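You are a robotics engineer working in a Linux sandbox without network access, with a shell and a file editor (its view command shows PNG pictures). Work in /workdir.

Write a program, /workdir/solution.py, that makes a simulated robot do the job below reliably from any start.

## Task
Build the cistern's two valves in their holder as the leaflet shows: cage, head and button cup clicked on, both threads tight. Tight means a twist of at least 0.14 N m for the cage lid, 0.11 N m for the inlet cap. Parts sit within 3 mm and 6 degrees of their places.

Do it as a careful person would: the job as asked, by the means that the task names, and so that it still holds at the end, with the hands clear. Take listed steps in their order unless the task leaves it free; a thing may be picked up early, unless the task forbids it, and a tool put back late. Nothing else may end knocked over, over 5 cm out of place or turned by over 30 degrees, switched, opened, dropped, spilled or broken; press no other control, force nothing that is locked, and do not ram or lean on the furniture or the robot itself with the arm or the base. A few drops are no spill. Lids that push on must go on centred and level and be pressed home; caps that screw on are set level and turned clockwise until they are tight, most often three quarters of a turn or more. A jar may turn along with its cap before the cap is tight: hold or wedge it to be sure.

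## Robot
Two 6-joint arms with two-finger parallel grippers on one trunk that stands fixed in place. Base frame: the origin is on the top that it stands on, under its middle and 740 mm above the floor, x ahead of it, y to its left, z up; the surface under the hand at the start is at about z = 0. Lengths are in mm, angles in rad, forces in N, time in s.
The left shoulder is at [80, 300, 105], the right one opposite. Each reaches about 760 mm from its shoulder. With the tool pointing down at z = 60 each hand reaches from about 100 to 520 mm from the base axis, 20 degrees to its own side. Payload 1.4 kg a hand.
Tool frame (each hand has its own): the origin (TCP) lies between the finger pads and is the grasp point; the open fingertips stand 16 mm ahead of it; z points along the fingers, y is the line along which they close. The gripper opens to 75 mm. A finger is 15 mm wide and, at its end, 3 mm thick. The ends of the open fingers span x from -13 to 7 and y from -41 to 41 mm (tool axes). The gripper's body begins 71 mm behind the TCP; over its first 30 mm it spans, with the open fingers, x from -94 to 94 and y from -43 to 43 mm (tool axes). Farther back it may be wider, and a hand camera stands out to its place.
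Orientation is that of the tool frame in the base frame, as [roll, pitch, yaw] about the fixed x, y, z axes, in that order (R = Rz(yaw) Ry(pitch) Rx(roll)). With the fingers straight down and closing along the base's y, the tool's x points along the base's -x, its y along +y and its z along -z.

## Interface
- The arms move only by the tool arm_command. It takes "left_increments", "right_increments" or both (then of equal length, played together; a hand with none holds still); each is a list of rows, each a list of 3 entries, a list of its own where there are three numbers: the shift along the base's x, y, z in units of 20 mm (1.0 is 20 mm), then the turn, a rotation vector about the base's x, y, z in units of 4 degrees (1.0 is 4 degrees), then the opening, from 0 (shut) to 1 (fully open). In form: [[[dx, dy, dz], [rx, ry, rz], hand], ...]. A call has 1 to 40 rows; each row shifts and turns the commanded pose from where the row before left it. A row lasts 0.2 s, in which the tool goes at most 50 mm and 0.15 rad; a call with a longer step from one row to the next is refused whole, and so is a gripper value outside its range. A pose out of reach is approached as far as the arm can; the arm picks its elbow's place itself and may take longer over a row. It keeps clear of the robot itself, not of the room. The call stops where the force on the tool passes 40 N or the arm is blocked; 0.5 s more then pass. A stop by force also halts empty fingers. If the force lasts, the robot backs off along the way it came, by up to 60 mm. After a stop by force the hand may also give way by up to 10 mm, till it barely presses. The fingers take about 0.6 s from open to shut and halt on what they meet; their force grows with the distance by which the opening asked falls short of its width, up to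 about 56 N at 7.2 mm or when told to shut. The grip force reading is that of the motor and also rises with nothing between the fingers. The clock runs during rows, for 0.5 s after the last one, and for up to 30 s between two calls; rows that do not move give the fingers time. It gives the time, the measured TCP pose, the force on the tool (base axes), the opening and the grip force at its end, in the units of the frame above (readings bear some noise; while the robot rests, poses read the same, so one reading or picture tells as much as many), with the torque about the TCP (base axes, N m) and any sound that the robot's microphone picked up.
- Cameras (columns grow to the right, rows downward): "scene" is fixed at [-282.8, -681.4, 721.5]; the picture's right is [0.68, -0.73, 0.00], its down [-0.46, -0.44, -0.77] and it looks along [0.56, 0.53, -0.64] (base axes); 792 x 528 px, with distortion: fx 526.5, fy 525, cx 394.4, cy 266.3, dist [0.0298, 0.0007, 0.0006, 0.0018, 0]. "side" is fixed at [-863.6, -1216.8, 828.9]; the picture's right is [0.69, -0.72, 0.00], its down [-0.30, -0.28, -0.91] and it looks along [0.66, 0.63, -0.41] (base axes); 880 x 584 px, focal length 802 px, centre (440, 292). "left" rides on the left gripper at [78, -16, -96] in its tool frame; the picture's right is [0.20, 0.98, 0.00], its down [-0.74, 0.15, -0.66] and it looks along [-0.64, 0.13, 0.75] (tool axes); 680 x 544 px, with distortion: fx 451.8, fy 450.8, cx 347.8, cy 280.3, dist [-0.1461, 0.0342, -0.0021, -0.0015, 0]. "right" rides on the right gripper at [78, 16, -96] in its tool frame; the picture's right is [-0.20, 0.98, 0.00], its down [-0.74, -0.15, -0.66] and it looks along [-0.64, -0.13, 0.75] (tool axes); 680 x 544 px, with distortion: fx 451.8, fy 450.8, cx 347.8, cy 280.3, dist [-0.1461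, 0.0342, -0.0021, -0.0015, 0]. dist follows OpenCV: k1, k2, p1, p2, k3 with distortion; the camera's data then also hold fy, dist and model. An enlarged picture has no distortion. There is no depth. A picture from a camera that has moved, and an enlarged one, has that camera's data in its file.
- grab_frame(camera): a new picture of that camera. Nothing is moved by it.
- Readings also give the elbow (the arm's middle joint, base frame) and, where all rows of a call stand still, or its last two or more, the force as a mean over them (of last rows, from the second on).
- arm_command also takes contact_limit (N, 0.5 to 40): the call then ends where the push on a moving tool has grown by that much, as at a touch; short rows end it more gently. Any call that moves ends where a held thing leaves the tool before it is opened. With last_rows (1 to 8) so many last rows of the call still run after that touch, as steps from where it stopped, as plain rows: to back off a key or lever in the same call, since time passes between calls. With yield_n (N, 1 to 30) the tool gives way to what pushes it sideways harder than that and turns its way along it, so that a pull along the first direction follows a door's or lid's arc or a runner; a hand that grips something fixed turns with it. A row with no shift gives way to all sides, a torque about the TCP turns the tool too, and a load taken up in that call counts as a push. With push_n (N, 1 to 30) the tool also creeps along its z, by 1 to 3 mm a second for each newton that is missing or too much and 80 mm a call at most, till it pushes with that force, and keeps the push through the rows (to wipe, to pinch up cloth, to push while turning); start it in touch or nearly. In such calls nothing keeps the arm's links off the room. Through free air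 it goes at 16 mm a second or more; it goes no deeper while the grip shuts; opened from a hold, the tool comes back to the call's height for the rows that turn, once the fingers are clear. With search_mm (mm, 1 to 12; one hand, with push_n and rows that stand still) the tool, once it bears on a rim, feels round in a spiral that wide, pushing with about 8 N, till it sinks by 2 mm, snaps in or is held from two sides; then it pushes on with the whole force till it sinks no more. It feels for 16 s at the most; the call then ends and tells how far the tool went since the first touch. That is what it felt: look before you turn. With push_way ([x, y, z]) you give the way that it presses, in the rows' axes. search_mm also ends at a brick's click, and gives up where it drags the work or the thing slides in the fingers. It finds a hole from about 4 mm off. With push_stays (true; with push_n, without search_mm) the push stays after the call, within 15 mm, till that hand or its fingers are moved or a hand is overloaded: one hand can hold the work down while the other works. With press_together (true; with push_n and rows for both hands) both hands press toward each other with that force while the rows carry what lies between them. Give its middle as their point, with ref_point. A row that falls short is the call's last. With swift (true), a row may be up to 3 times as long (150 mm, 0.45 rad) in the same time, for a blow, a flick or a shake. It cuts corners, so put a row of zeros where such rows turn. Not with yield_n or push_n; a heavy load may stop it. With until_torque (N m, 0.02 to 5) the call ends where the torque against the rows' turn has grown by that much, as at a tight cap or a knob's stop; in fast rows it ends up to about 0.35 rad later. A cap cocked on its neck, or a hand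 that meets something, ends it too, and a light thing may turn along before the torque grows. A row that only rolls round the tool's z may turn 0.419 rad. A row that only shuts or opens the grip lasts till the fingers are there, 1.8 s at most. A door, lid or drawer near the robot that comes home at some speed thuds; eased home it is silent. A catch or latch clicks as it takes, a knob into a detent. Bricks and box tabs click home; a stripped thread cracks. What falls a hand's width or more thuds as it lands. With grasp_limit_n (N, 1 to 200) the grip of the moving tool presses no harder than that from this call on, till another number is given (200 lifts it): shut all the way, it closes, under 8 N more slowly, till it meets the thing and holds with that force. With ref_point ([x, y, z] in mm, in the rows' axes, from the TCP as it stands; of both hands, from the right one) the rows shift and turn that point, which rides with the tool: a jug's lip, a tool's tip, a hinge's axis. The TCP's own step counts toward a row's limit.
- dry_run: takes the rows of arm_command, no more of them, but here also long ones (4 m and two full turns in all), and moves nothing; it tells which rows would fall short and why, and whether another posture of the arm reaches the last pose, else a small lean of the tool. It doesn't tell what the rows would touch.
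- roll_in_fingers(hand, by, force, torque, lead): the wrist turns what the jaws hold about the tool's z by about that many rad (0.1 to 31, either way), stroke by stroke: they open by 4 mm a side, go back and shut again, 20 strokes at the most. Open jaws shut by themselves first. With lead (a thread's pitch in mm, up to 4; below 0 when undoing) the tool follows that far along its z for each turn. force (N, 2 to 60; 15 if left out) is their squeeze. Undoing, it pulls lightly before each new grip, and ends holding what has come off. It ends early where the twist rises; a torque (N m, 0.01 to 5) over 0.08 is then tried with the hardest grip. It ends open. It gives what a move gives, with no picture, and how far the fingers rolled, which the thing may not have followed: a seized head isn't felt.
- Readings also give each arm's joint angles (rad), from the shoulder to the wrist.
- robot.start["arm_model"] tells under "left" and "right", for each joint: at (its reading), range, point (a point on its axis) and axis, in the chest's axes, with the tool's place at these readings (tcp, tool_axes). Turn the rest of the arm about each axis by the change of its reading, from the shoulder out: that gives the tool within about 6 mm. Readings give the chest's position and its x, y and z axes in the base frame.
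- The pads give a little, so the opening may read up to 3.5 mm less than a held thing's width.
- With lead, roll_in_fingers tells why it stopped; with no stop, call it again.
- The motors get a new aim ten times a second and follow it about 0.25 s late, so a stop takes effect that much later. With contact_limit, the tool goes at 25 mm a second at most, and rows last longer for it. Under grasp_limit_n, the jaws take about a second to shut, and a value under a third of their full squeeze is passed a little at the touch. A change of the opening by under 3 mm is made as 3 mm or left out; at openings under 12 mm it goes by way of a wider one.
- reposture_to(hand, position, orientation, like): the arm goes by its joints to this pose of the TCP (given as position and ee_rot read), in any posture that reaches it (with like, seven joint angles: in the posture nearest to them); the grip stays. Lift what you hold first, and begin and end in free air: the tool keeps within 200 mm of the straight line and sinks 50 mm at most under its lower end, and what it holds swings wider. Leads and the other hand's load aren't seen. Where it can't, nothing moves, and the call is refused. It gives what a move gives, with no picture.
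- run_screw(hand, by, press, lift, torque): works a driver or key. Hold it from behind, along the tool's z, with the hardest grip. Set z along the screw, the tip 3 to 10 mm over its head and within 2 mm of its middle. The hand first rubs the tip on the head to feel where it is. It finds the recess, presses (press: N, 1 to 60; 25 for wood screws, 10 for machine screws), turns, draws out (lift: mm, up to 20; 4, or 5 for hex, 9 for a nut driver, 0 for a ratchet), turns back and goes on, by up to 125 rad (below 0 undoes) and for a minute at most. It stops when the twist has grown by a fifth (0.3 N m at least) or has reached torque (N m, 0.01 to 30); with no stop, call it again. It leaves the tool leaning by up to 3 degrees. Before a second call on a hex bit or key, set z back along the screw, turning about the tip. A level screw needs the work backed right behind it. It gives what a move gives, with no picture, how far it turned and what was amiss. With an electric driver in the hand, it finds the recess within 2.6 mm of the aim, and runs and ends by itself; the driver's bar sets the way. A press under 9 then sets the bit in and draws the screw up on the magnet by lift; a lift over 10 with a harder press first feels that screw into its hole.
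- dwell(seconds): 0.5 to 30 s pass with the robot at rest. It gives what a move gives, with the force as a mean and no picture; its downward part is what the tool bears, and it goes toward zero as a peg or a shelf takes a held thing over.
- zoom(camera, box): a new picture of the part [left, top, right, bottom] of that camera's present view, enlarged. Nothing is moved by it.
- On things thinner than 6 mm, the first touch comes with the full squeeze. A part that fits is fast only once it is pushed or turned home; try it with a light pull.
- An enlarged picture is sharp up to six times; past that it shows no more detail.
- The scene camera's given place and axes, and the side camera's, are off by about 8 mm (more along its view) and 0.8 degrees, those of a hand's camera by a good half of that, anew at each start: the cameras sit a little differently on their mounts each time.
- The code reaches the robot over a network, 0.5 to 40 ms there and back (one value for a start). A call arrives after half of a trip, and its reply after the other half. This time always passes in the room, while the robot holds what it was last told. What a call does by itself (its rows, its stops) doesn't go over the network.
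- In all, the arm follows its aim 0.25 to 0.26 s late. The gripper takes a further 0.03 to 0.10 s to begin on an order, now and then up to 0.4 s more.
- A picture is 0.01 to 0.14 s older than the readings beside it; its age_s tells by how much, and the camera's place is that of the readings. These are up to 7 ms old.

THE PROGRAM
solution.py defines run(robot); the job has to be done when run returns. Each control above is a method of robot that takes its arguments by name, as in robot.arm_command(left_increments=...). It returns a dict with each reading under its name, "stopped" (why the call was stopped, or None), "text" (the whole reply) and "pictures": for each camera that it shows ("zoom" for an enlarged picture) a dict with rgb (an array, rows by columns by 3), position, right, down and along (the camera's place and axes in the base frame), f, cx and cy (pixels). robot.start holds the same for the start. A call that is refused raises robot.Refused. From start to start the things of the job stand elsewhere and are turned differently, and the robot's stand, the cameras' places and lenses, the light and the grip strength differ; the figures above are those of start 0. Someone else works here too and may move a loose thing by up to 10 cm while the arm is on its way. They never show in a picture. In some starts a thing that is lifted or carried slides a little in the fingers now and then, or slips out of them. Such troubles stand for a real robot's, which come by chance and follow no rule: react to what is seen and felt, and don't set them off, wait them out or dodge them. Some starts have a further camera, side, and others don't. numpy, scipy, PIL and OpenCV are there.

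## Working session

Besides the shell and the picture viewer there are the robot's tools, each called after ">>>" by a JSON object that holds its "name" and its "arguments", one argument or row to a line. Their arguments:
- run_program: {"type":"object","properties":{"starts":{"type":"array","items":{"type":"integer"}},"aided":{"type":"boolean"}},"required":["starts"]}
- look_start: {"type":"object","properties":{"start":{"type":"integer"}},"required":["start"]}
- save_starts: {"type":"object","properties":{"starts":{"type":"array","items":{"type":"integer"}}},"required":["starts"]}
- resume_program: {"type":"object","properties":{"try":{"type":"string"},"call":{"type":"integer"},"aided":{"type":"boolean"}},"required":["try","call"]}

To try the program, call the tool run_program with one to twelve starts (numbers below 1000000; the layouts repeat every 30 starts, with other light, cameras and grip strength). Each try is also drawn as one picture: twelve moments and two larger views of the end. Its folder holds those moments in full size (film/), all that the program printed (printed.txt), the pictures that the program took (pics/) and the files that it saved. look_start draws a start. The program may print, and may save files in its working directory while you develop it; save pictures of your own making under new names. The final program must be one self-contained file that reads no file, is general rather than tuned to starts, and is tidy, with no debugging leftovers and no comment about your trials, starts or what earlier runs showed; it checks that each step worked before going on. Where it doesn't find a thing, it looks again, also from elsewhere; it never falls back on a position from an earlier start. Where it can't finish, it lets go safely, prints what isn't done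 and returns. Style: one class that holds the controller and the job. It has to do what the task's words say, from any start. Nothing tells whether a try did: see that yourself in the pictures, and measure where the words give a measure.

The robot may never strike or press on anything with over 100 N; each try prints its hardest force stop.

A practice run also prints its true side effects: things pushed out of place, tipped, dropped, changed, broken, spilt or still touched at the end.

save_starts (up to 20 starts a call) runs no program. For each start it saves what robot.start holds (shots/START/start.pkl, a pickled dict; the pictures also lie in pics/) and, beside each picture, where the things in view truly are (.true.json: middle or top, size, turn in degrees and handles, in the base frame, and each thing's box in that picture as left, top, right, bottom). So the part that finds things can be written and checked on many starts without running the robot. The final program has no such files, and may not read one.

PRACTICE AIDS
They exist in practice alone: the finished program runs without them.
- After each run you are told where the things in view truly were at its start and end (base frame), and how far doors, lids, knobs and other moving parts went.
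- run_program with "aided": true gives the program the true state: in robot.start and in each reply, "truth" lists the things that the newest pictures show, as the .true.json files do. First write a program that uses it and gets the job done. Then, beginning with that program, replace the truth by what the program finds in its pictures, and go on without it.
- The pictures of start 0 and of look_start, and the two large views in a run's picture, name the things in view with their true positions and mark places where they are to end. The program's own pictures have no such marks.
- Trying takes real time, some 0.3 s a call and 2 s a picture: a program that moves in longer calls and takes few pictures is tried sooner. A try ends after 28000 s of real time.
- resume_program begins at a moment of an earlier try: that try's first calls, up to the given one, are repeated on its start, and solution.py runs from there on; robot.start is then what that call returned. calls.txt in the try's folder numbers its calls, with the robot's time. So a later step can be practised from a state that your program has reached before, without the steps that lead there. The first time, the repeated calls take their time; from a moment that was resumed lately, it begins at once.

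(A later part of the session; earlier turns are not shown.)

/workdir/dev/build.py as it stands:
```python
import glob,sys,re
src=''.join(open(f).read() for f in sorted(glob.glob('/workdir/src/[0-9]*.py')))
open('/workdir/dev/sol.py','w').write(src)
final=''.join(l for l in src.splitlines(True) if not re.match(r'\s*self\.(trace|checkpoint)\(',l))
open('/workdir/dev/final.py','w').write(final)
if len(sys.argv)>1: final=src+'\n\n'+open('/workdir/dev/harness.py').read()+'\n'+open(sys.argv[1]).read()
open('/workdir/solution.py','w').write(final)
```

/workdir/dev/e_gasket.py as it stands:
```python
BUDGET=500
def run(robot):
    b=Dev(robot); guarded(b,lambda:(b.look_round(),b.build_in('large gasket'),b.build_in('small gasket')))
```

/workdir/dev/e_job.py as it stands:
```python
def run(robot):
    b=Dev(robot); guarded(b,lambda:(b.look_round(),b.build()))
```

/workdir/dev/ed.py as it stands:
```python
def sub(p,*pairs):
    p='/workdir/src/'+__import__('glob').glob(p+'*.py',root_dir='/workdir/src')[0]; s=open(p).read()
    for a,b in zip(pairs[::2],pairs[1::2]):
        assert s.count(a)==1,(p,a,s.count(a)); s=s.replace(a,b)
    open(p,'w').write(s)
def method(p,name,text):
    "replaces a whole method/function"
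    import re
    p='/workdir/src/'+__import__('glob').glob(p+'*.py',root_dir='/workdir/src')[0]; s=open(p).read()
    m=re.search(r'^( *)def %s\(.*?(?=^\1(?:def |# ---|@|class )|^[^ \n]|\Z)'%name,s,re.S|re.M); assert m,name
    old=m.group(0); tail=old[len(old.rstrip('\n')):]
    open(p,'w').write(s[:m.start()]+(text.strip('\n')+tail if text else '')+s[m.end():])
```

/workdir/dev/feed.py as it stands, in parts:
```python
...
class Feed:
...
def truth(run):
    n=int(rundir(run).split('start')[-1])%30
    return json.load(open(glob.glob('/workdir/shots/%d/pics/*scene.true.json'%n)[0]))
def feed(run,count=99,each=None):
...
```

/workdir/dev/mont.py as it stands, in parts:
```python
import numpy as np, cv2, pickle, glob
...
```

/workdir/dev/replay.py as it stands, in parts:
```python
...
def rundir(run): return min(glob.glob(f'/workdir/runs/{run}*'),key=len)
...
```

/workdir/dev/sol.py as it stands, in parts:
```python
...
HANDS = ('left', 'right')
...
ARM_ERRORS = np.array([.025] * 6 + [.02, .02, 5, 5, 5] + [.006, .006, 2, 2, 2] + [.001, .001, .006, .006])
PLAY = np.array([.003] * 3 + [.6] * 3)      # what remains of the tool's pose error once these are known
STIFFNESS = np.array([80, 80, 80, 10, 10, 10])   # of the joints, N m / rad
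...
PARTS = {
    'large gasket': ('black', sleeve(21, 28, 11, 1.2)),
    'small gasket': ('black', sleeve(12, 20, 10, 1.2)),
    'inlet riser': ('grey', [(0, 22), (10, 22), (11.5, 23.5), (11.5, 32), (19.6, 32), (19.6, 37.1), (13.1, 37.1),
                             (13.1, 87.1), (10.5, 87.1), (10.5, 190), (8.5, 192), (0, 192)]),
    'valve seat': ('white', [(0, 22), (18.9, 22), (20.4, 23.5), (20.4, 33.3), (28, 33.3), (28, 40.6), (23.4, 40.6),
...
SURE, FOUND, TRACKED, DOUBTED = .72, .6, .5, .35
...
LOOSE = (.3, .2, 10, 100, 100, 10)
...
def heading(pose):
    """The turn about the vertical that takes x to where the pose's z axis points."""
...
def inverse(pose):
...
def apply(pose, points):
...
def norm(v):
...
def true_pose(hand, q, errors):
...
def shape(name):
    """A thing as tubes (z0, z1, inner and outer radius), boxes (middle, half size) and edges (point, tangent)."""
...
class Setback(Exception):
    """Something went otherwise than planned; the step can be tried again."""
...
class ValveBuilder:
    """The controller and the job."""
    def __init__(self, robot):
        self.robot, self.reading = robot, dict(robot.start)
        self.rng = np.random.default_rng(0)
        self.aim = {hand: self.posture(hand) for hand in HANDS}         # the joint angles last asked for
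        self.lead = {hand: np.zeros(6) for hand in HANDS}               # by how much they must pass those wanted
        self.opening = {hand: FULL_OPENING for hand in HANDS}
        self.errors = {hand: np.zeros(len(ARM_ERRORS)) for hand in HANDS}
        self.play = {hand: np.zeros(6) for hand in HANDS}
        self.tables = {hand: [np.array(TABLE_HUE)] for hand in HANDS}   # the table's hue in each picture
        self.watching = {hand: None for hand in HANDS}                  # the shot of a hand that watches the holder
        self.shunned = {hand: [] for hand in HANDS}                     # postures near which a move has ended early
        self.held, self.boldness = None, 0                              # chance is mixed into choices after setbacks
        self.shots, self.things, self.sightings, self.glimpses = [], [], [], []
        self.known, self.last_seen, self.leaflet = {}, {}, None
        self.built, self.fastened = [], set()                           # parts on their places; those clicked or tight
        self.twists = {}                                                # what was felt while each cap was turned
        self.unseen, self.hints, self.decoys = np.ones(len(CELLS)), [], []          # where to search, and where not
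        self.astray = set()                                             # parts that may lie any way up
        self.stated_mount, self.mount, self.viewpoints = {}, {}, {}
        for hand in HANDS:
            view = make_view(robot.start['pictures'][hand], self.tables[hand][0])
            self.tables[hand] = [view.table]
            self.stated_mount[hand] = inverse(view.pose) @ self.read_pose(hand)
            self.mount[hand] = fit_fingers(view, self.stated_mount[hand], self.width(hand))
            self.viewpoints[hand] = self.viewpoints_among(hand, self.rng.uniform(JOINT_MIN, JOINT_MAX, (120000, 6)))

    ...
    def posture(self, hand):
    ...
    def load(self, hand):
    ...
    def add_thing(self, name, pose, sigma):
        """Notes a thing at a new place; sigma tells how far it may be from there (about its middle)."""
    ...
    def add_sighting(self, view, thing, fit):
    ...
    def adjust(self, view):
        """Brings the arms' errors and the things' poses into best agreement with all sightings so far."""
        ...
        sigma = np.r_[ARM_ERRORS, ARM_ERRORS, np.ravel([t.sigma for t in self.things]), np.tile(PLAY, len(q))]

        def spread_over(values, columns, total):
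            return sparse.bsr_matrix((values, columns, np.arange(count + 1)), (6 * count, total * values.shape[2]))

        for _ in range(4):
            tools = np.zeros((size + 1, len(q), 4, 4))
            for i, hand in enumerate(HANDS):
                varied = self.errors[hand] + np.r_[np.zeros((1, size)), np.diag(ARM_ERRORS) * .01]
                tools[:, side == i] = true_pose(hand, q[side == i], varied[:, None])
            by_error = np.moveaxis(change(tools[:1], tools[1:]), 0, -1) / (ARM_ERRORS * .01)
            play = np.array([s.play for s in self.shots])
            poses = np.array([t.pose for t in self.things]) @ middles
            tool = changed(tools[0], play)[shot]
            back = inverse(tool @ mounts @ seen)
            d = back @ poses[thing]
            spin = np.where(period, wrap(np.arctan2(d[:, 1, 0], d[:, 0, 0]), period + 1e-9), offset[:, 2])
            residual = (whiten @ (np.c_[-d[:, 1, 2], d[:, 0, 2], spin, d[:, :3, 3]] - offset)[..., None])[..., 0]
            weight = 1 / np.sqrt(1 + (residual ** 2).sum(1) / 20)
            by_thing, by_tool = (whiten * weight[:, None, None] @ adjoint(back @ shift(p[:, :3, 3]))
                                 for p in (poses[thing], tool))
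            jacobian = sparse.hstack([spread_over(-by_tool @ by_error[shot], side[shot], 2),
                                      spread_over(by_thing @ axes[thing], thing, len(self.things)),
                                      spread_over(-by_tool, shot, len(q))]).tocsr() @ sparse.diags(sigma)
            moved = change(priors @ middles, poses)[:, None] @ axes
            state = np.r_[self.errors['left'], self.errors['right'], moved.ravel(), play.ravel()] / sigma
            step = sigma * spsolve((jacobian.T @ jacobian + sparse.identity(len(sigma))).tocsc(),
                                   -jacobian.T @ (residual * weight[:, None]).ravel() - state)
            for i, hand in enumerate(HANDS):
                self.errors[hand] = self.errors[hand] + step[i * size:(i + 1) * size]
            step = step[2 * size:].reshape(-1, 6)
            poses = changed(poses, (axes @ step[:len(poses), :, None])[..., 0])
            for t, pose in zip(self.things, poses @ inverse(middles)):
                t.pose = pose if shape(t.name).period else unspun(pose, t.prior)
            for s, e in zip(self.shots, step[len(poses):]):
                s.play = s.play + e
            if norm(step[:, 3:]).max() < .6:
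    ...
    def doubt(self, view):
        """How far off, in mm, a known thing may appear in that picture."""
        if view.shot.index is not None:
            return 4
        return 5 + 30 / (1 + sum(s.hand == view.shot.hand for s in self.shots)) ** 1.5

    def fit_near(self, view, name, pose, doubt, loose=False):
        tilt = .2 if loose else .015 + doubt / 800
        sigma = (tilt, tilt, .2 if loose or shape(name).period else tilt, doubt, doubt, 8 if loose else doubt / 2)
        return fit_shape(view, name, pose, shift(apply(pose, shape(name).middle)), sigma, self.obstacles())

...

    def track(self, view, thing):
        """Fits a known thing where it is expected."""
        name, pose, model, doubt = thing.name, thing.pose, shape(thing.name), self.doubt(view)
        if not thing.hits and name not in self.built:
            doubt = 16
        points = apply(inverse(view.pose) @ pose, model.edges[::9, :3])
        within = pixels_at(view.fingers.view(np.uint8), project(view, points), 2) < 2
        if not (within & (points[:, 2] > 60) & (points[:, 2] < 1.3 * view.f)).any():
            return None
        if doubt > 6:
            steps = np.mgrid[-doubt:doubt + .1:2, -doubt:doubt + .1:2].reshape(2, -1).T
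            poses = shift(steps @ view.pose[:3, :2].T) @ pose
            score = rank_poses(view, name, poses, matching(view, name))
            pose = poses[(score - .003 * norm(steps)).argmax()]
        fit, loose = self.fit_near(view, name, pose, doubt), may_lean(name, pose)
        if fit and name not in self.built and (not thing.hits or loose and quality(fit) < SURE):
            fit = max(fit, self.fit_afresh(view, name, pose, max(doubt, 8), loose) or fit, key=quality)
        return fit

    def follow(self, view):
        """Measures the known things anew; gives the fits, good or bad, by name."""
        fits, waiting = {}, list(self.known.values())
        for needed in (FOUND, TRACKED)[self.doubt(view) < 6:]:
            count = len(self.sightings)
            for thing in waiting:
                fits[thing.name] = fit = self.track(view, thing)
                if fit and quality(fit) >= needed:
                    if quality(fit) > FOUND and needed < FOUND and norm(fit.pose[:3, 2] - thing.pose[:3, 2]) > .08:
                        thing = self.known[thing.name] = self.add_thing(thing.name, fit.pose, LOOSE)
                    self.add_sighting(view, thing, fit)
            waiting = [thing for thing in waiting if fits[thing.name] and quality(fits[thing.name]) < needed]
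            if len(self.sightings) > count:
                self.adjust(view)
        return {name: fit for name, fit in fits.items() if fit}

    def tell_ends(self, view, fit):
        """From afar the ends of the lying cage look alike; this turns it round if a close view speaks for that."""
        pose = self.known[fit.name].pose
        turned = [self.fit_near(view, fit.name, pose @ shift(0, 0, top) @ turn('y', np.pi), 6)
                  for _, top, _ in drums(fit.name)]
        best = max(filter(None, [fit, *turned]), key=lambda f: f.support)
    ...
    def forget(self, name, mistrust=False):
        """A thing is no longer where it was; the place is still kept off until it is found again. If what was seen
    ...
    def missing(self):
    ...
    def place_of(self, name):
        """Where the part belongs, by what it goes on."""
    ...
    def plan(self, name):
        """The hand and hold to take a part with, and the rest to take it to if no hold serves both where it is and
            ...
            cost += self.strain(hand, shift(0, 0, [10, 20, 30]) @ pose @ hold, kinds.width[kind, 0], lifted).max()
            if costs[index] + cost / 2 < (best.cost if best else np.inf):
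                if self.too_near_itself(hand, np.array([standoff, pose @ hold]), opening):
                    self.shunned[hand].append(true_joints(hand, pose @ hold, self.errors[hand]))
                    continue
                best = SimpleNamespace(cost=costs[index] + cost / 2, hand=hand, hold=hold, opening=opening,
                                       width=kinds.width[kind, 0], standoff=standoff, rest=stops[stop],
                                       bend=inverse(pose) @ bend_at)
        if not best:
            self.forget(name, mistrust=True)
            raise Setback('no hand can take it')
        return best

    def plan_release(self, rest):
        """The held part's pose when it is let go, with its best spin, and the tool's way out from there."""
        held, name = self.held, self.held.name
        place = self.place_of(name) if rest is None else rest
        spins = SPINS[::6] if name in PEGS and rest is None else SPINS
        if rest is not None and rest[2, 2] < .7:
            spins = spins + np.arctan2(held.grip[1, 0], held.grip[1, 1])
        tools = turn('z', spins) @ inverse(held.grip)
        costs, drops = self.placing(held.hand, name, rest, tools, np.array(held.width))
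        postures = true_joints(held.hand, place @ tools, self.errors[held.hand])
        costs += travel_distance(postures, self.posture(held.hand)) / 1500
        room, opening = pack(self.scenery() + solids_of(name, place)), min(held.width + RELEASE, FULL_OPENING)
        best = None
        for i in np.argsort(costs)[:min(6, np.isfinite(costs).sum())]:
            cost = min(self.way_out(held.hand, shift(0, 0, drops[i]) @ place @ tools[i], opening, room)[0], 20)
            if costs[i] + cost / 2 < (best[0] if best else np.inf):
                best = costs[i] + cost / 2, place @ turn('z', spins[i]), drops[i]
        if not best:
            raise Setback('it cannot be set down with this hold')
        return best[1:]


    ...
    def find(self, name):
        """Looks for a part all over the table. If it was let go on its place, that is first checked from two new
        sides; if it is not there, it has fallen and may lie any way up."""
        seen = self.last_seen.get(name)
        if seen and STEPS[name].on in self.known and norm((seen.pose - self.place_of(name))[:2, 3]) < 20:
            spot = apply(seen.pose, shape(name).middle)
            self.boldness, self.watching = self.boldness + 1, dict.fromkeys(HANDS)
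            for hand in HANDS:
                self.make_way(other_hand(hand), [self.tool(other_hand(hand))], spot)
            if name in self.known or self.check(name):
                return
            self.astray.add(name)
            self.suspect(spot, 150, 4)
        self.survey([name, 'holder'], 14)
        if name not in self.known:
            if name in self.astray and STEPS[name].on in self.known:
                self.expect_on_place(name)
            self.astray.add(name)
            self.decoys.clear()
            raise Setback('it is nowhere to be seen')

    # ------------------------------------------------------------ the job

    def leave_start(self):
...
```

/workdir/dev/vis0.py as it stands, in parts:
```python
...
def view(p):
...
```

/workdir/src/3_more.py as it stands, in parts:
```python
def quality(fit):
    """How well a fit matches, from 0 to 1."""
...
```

View /workdir/pics/m1.png

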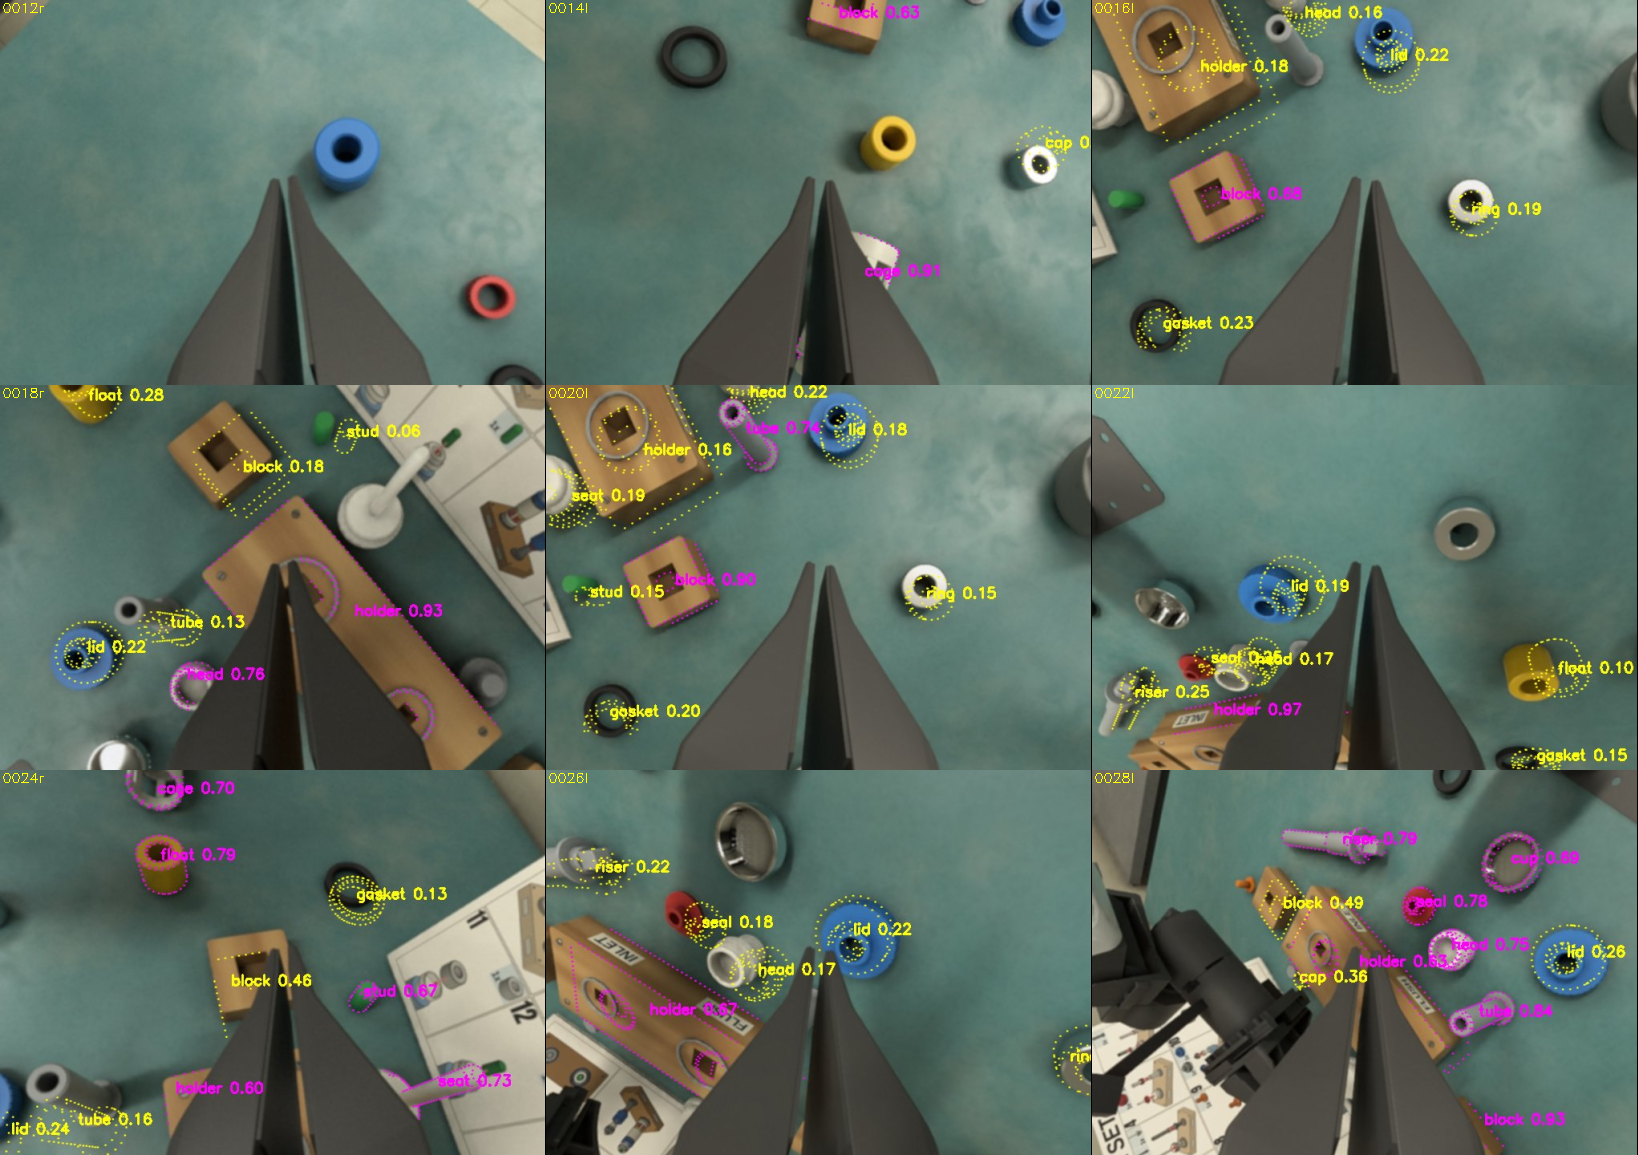

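```bash
cd /workdir/dev; export OMP_NUM_THREADS=1; grep -nE "^(SURE|FOUND|TRACKED|DOUBTED|LOOSE|LYING|STANDING|ON_PEG|SETTLED|BUILT_IN|IN_HAND)" ../src/*.py; grep -n "def quality" -A14 ../src/3_more.py; grep -n "def rank_poses" -A22 ../src/*.py | cut -d- -f3-; cat > t76.py <<'EOF'
from feed import *
from multiprocessing import Pool
def one(run):
    T=truth(run); T=T if isinstance(T,list) else T.get('things',T)
    tr={t['name']:np.array(t.get('middle',t.get('top'))) for t in T}
    R=Feed(run); k=next((i for i,f in enumerate(R.files) if 'zoom' in f),99)
    log=dict(bad=0,good=0,forgot=[],wood=[],prev=set(),first={})
    def each(b,v,i,f):
        for n,fit in v.fits.items():
            if fit.share>.7: log['bad' if quality(fit)<TRACKED else 'good']+=1
            if n not in PARTS and quality(fit)>=TRACKED: log['wood'].append(round(quality(fit),2))
        log['forgot']+=[n.split()[-1] for n in log['prev']-set(b.known)]; log['prev']=set(b.known)
        if not b.missing(): log.setdefault('all',i)
    t=time.process_time(); b=feed(run,min(k-3,int(sys.argv[1])),each)
    names=[n for n in b.known if n in tr and n in PARTS]
    A=np.array([apply(b.known[n].pose,shape(n).middle)[:2] for n in names]); B=np.array([tr[n][:2] for n in names])
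    ok=norm(A-B)<45
    for _ in range(2):
        a,c=(A[ok]-A[ok].mean(0))@(1,1j),(B[ok]-B[ok].mean(0))@(1,1j); s=(c*a.conj()).sum()/(abs(a)**2).sum()
        e=abs((A-A[ok].mean(0))@(1,1j)*s-(B-B[ok].mean(0))@(1,1j)); ok=e<30
    return '%s n%d all@%s bad %d/%d err med %.1f max %.1f forgot %s miss %s woodmin %s t%.0f'%(run,min(k-3,int(sys.argv[1])),log.get('all'),log['bad'],log['good'],np.median(e),e.max(),log['forgot'],[m.split()[-1] for m in b.missing()],[float(x) for x in sorted(log['wood'])[:4]],time.process_time()-t)
runs=[d.split('/')[-1] for d in sorted(glob.glob('/workdir/runs/05[5-9]*')) if not sys.argv[2:] or any(a in d for a in sys.argv[2:])]
with Pool(2) as p:
    for l in p.imap(one,runs): print(l,flush=True)
EOF
python t76.py 24
```

```text
../src/1_base.py:137:SURE, FOUND, TRACKED, DOUBTED = .72, .6, .5, .35
../src/1_base.py:139:STANDING = (.003, .003, 10, 100, 100, .2)
../src/1_base.py:140:ON_PEG = (.1, .1, 10, 100, 100, .8)
../src/1_base.py:141:LYING = (1, .03, 10, 100, 100, 1.5)
../src/1_base.py:142:LOOSE = (.3, .2, 10, 100, 100, 10)
../src/1_base.py:143:BUILT_IN = (.06, .06, .1, 2, 2, 2)
../src/1_base.py:144:SETTLED = (.008, .008, .03, .8, .8, .5)
../src/1_base.py:145:IN_HAND = (.012, .05, .08, 2, .5, 2)        # y along the fingers' closing line, z along the part
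1:def quality(fit):
2-    """How well a fit matches, from 0 to 1."""
3-    colour = fit.filled * (1 - .6 * fit.spilled)
4-    return (.6 * fit.rim + .4 * fit.creases) * min(1, .4 + colour) * min(1, 1.3 - .1 * fit.strain)
5-
6-
7-def best_fit(fit_from, view, pose, across, along=()):
8-    """The fit from a pose or, unless that is sure, the best from starts beside it: by so many mm across the view and
9-    along the thing's axis."""
10-    fit = fit_from(pose)
11-    if quality(fit) < SURE if fit else len(along):
12-        moves = [side * r * way for r in across for way in view.pose[:3, :2].T for side in (-1, 1)]
13-        moves += [r * pose[:3, 2] for r in along]
14-        fit = max(filter(None, [fit, *(fit_from(shift(move) @ pose) for move in moves)]), key=quality, default=None)
15-    return fit
../src/2_shapes.py:366:def rank_poses(view, name, poses, match):
    """How well each pose's silhouette covers the matching pixels; unknown pixels are NaN in 'match'."""
    model, eye = shape(name), view.pose[:3, 3]
    sight = unit(((eye - apply(poses, model.middle))[:, None] @ poses[:, :3, :3])[:, 0])
    azimuth, polar = np.arctan2(sight[:, 1], sight[:, 0]), np.arccos(sight[:, 2])
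    if name in PARTS:
        poses, azimuth = poses @ turn('z', azimuth), 0 * azimuth
    keys, index = np.unique(np.rint(np.degrees(azimuth) / 30 % 12) * 100 + np.degrees(polar) // 8, return_inverse=True)
    templates = np.float32([template(name, key // 100 * 30, key % 100 * 8 + 4) for key in keys])
    relative, scores = np.float32(inverse(view.pose) @ poses), []
    for i in range(0, len(poses), 2000):
        batch = relative[i:i + 2000]
        points = templates[index[i:i + 2000]] @ np.swapaxes(batch[:, :3, :3], 1, 2) + batch[:, None, :3, 3]
        values = pixels_at(match, project(view, points), np.nan).reshape(len(batch), 2, -1)
        known = (values == values).sum(2)
        mean = np.nansum(values, 2) / (known + 3)
        scores.append((mean[:, 0] - mean[:, 1]) * (known.min(1) >= 13))
    return np.concatenate(scores)

multiprocessing.pool.RemoteTraceback: 
"""
Traceback (most recent call last):
  File "/workdir/dev/t76.py", line 16, in one
    A=np.array([apply(b.known[n].pose,shape(n).middle)[:2] for n in names]); B=np.array([tr[n][:2] for n in names])
                                                                                         ~~~~~^^^^
IndexError: too many indices for array: array is 0-dimensional, but 1 were indexed
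"""

The above exception was the direct cause of the following exception:

Traceback (most recent call last):
  File "/workdir/dev/t76.py", line 24, in <module>
    for l in p.imap(one,runs): print(l,flush=True)
             ~~~~~~^^^^^^^^^^
IndexError: too many indices for array: array is 0-dimensional, but 1 were indexed
```

```bash
cd /workdir/dev; export OMP_NUM_THREADS=1; python -c "
import json,glob; T=json.load(open(glob.glob('/workdir/shots/0/pics/*scene.true.json')[0])); print(str(T)[:400])"; cat truth.py | head -20
```

```text
{'time_s': 0.0, 'things': [{'name': 'large gasket', 'centre': [198.0, -135.0, 6.0], 'size': [56.0, 56.0, 11.0], 'yaw': -62.0, 'tilt': 0, 'foot_top_z': [0.0, 11.0], 'box': [336, 299, 363, 322]}, {'name': 'valve seat', 'centre': [247.0, 14.0, 77.0], 'size': [56.0, 56.0, 153.0], 'yaw': 14.0, 'tilt': 0, 'foot_top_z': [0.0, 153.0], 'box': [305, 205, 331, 271]}, {'name': 'flush seal', 'centre': [334.0, 
import json,glob,numpy as np
def truth(s):
    d={}
    for f in sorted(glob.glob(f'/workdir/shots/{s}/pics/*.true.json')):
        for t in json.load(open(f))['things']: d[t['name']]=t
    return d
```

```bash
cd /workdir/dev; export OMP_NUM_THREADS=1; sed -i "s/t.get('middle',t.get('top'))/t['centre']/" t76.py; python t76.py 24 | tee /tmp/base76.txt
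```

```text
055_start120 n24 all@12 bad 8/71 err med 0.5 max 5.3 forgot ['cup'] miss ['cup'] woodmin [0.51, 0.65, 0.82, 0.9] t14
055_start122 n12 all@9 bad 7/11 err med 1.3 max 7.1 forgot [] miss [] woodmin [0.6, 0.8, 0.8, 0.9] t10
055_start124 n21 all@18 bad 6/40 err med 0.5 max 1.4 forgot [] miss [] woodmin [0.57, 0.64, 0.7, 0.7] t11
055_start125 n10 all@7 bad 2/18 err med 0.9 max 2.2 forgot [] miss [] woodmin [0.8, 0.83, 0.93, 0.95] t8
055_start127 n11 all@8 bad 0/17 err med 0.7 max 1.4 forgot [] miss [] woodmin [0.58, 0.59, 0.6, 0.86] t9
055_start128 n14 all@11 bad 0/31 err med 0.6 max 2.9 forgot [] miss [] woodmin [0.68, 0.79, 0.8, 0.84] t8
055_start130 n16 all@13 bad 0/40 err med 0.5 max 0.8 forgot [] miss [] woodmin [0.6, 0.85, 0.86, 0.86] t8
055_start131 n19 all@16 bad 0/55 err med 0.4 max 0.7 forgot [] miss [] woodmin [0.73, 0.81, 0.86, 0.88] t10
055_start134 n24 all@None bad 3/42 err med 0.6 max 3.8 forgot [] miss ['seat'] woodmin [0.72, 0.85, 0.86, 0.86] t14
055_start135 n13 all@None bad 3/17 err med 0.5 max 2.1 forgot [] miss ['block'] woodmin [0.93, 0.96] t9
055_start137 n13 all@9 bad 1/23 err med 0.6 max 1.7 forgot [] miss [] woodmin [0.87, 0.91, 0.91, 0.93] t10
055_start138 n12 all@9 bad 0/22 err med 1.4 max 11.5 forgot [] miss [] woodmin [0.6, 0.69, 0.76, 0.84] t7
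056_start102 n24 all@None bad 5/39 err med 0.5 max 1.7 forgot [] miss ['tube'] woodmin [0.64, 0.64, 0.65, 0.68] t14
056_start120 n24 all@None bad 3/55 err med 0.4 max 0.5 forgot ['cap'] miss ['cap'] woodmin [0.75, 0.87, 0.88, 0.88] t13
056_start134 n18 all@13 bad 24/21 err med 3.6 max 8.4 forgot ['cap', 'ring'] miss [] woodmin [0.52, 0.6, 0.62, 0.67] t11
```

```bash
cd /workdir/dev; export OMP_NUM_THREADS=1; grep -n "self.doubt(\|self.track(" ../src/*.py; python - <<'EOF'
from ed import *
sub('5',
"""            step = sigma * spsolve((jacobian.T @ jacobian + sparse.identity(len(sigma))).tocsc(),
                                   -jacobian.T @ (residual * weight[:, None]).ravel() - state)
""","""            self.certainty = (jacobian.T @ jacobian + sparse.identity(len(sigma))).tocsc()
            step = sigma * spsolve(self.certainty, -jacobian.T @ (residual * weight[:, None]).ravel() - state)
""",
"""                varied = self.errors[hand] + np.r_[np.zeros((1, size)), np.diag(ARM_ERRORS) * .01]
                tools[:, side == i] = true_pose(hand, q[side == i], varied[:, None])
""","""                tools[:, side == i] = true_pose(hand, q[side == i], self.errors[hand] + VARIED[:, None])
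""",
"""    def fit_near(self, view, name, pose, doubt, loose=False):
""","""    def doubt_about(self, view, things):
        \"\"\"The same for each of these things, by how well all sightings so far tie it to that arm.\"\"\"
        hand, size = view.shot.hand, len(ARM_ERRORS)
        back = inverse(true_pose(hand, view.shot.q, self.errors[hand] + VARIED))
        slopes = np.zeros((self.certainty.shape[0], len(things), 3))
        for i, thing in enumerate(things):
            if thing.hits:
                seen = apply(back, apply(thing.pose, shape(thing.name).middle))
                arm, own = HANDS.index(hand) * size, 2 * size + 6 * thing.index + 3
                slopes[arm:arm + size, i] = (seen[1:] - seen[0]) / .01
                slopes[own:own + 3, i] = ((back[0] @ heading(thing.prior))[:3, :3] * thing.sigma[3:]).T
        variance = slopes * spsolve(self.certainty, slopes.reshape(len(slopes), -1)).reshape(slopes.shape)
        return np.clip(2.5 * np.sqrt(variance.sum((0, 2))), self.doubt(view), 40)

    def fit_near(self, view, name, pose, doubt, loose=False):
""",
"""    def track(self, view, thing):
        \"\"\"Fits a known thing where it is expected.\"\"\"
        name, pose, model, doubt = thing.name, thing.pose, shape(thing.name), self.doubt(view)
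""","""    def track(self, view, thing, doubt):
        \"\"\"Fits a known thing where it is expected.\"\"\"
        name, pose, model = thing.name, thing.pose, shape(thing.name)
""")
method('5','follow','''
    def follow(self, view):
        """Measures the known things anew; gives the fits, good or bad, by name. The wider a thing has to be sought,
        the better it must match; those that do then narrow the search for the others."""
        fits, waiting = {}, list(self.known.values())
        while waiting:
            count, unsure = len(self.sightings), []
            for thing, doubt in zip(waiting, self.doubt_about(view, waiting)):
                fits[thing.name] = fit = self.track(view, thing, doubt)
                if fit and quality(fit) >= (TRACKED if doubt < 6 else FOUND if thing.name in PARTS else SURE):
                    if quality(fit) > FOUND and doubt < 6 and norm(fit.pose[:3, 2] - thing.pose[:3, 2]) > .08:
                        thing = self.known[thing.name] = self.add_thing(thing.name, fit.pose, LOOSE)
                    self.add_sighting(view, thing, fit)
                elif fit and doubt >= 6:
                    unsure.append(thing)
            if len(self.sightings) == count:
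                break
            self.adjust(view)
            waiting = unsure
        return {name: fit for name, fit in fits.items() if fit}
''')
sub('1',"PLAY = np.array(","VARIED = .01 * np.r_[[0 * ARM_ERRORS], np.diag(ARM_ERRORS)]     # these unchanged, then each changed a little\nPLAY = np.array(")
sub('4',"        self.known, self.last_seen, self.leaflet","        self.certainty = None                                           # the information in all sightings, as a matrix\n        self.known, self.last_seen, self.leaflet")
EOF
python build.py e_gasket.py; python t76.py 24
```

```text
../src/5_see.py:158:        name, pose, model, doubt = thing.name, thing.pose, shape(thing.name), self.doubt(view)
../src/5_see.py:178:        for needed in (FOUND, TRACKED)[self.doubt(view) < 6:]:
../src/5_see.py:181:                fits[thing.name] = fit = self.track(view, thing)
../src/5_see.py:302:                    fit = self.fit_afresh(view, name, pose, self.doubt(view), may_lean(name, pose))
055_start120 n24 all@12 bad 0/82 err med 0.5 max 0.8 forgot [] miss [] woodmin [0.53, 0.82, 0.82, 0.84] t13
055_start122 n12 all@None bad 0/20 err med 0.7 max 1.9 forgot [] miss ['float'] woodmin [0.6, 0.6, 0.74, 0.91] t11
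055_start124 n21 all@18 bad 1/44 err med 0.4 max 0.8 forgot [] miss [] woodmin [0.76, 0.84, 0.89, 0.89] t10
055_start125 n10 all@7 bad 1/19 err med 0.7 max 3.8 forgot [] miss [] woodmin [0.81, 0.81, 0.87, 0.95] t8
055_start127 n11 all@8 bad 0/17 err med 0.6 max 1.3 forgot [] miss [] woodmin [0.57, 0.59, 0.87, 0.89] t8
055_start128 n14 all@11 bad 1/28 err med 0.5 max 1.4 forgot [] miss [] woodmin [0.8, 0.8, 0.84, 0.9] t8
055_start130 n16 all@13 bad 0/40 err med 0.4 max 1.1 forgot [] miss [] woodmin [0.6, 0.86, 0.87, 0.87] t8
055_start131 n19 all@16 bad 0/54 err med 0.4 max 0.7 forgot [] miss [] woodmin [0.73, 0.85, 0.85, 0.88] t10
055_start134 n24 all@None bad 0/46 err med 0.4 max 0.7 forgot [] miss ['seat'] woodmin [0.74, 0.85, 0.86, 0.86] t13
055_start135 n13 all@None bad 2/19 err med 0.5 max 1.1 forgot [] miss ['block'] woodmin [0.94, 0.97] t8
055_start137 n13 all@None bad 0/23 err med 0.5 max 0.9 forgot [] miss ['block'] woodmin [0.87, 0.91, 0.93, 0.93] t11
055_start138 n12 all@9 bad 0/23 err med 1.4 max 11.5 forgot [] miss [] woodmin [0.6, 0.69, 0.75, 0.86] t6
056_start102 n24 all@None bad 5/38 err med 0.5 max 1.0 forgot [] miss ['riser', 'tube'] woodmin [0.57, 0.63, 0.64, 0.66] t12
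056_start120 n24 all@None bad 3/55 err med 0.4 max 0.6 forgot ['cap'] miss ['cap'] woodmin [0.79, 0.8, 0.88, 0.88] t11
056_start134 n18 all@None bad 3/48 err med 0.5 max 1.9 forgot [] miss ['ring'] woodmin [0.6, 0.85, 0.85, 0.86] t9
```

```bash
cd /workdir/dev; export OMP_NUM_THREADS=1; ls -d ../runs/05[1-3]*/st | head -40 | tr '\n' ' '; cat > t77.py <<'EOF'
from replay import *
for run in sys.argv[1:]:
    d=rundir(run); ns=sorted(int(f.split('/')[-1][:-4]) for f in glob.glob(d+'/st/*.pkl')); print(run)
    for n in ns[14::len(ns)//9]:
        b=ValveBuilder.__new__(ValveBuilder); b.__dict__.update(pickle.load(open(d+'/st/%d.pkl'%n,'rb')))
        v=SimpleNamespace(shot=b.shots[-1]); b.adjust(v); out=''
        for h in HANDS:
            v=SimpleNamespace(shot=SimpleNamespace(hand=h,q=b.posture(h),index=None)); t=time.time()
            D=dict(zip(b.known,b.doubt_about(v,list(b.known.values())))); t=time.time()-t
            bl=[D[k] for k in D if k in b.built or k=='holder']; lo=[D[k] for k in D if k not in b.built and k!='holder']
            out+=' | %s built max %.1f loose med %.1f max %.1f'%(h[0],max(bl),np.median(lo),max(lo))
        print(n,b.certainty.shape[0],'%.3fs'%t,out)
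EOF
python t77.py 052_start60 052_start64 052_start69
```

```text
../runs/051_start11/st ../runs/051_start14/st ../runs/051_start15/st ../runs/051_start17/st ../runs/051_start18/st ../runs/051_start19/st ../runs/051_start24/st ../runs/051_start26/st ../runs/051_start27/st ../runs/051_start28/st ../runs/051_start29/st ../runs/051_start6/st ../runs/052_start60/st ../runs/052_start61/st ../runs/052_start62/st ../runs/052_start63/st ../runs/052_start64/st ../runs/052_start65/st ../runs/052_start66/st ../runs/052_start67/st ../runs/052_start68/st ../runs/052_start69/st ../runs/052_start70/st ../runs/052_start78/st ../runs/053_start12/st ../runs/053_start13/st ../runs/053_start16/st ../runs/053_start20/st ../runs/053_start61/st ../runs/053_start62/st ../runs/053_start63/st ../runs/053_start64/st ../runs/053_start65/st ../runs/053_start66/st ../runs/053_start67/st ../runs/053_start68/st 052_start60
31 244 0.003s  | l built max 6.3 loose med 6.3 max 7.5 | r built max 6.3 loose med 6.6 max 9.3
103 430 0.007s  | l built max 6.1 loose med 6.1 max 8.2 | r built max 5.2 loose med 5.2 max 7.3
196 640 0.011s  | l built max 5.3 loose med 5.3 max 5.3 | r built max 5.2 loose med 5.2 max 5.2
298 814 0.016s  | l built max 5.2 loose med 5.2 max 5.2 | r built max 5.1 loose med 5.1 max 5.1
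381 1054 0.025s  | l built max 5.1 loose med 5.1 max 5.1 | r built max 5.1 loose med 5.1 max 5.1
484 1342 0.040s  | l built max 5.1 loose med 5.1 max 5.1 | r built max 5.1 loose med 5.1 max 5.1
589 1654 0.065s  | l built max 5.1 loose med 5.1 max 5.1 | r built max 5.0 loose med 5.0 max 5.0
733 2002 0.109s  | l built max 5.1 loose med 5.1 max 5.1 | r built max 5.0 loose med 5.0 max 5.0
894 2422 0.153s  | l built max 5.1 loose med 5.1 max 5.1 | r built max 5.0 loose med 5.0 max 5.0
052_start64Traceback (most recent call last):
  File "/workdir/dev/t77.py", line 11, in <module>
    out+=' | %s built max %.1f loose med %.1f max %.1f'%(h[0],max(bl),np.median(lo),max(lo))
                                                              ~~~^^^^
ValueError: max() iterable argument is empty
```

```bash
cd /workdir/dev; export OMP_NUM_THREADS=1; python - <<'EOF'
from ed import *
sub('5','''"""How far off, in mm, a known thing may appear in that picture."""''','''"""How far off, in mm, any thing may appear in that picture."""''',
'''"""The same for each of these things, by how well all sightings so far tie it to that arm."""''',
'''"""How far off each of these things may appear, by how well the sightings so far tie it to that arm."""''')
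sub('6',"""        if not best:
            self.forget(name, mistrust=True)
            raise Setback('no hand can take it')
""","""        if not best:
            self.clear_up(name)
            raise Setback('no hand can take it')
""",
"""    def plan_release(self, rest):
""","""    def clear_up(self, name):
        \"\"\"No hold serves. Either a place near by is kept off for a thing that has not shown there again, or the part
        itself is not as it seemed.\"\"\"
        spots = np.array([self.known[name].pose, self.place_of(name)])[:, :2, 3]
        vacant = [other for other, seen in self.last_seen.items() if norm(spots - seen.pose[:2, 3]).min() < 150]
        for other in vacant:
            del self.last_seen[other]
        if not vacant:
            self.forget(name, mistrust=True)

    def plan_release(self, rest):
""")
sub('7',"""            self.decoys.clear()
""","""            self.decoys.clear()
            for other in PARTS:             # it may have been taken for another part
                if other in self.known and other not in self.built and self.known[other].quality < SURE + .05:
                    self.forget(other)
""")
EOF
python build.py e_job.py; cat > t78.py <<'EOF'
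from feed import *
b=ValveBuilder.__new__(ValveBuilder); b.__dict__.update(pickle.load(open('/tmp/b120.pkl','rb'))); b.robot=Feed('055_start120')
for _ in range(2):
    try: p=b.plan('large gasket'); print(p.cost,p.hand)
    except Setback as e: print(e,list(b.last_seen))
EOF
python t78.py; python smoke.py 2>&1 | tail -2
```

```text
no hand can take it []
0.3433759026755152 right
['half flush stud', 'height ring']
[ 2.5  0.  12.3] [-1  0  7] 74
```

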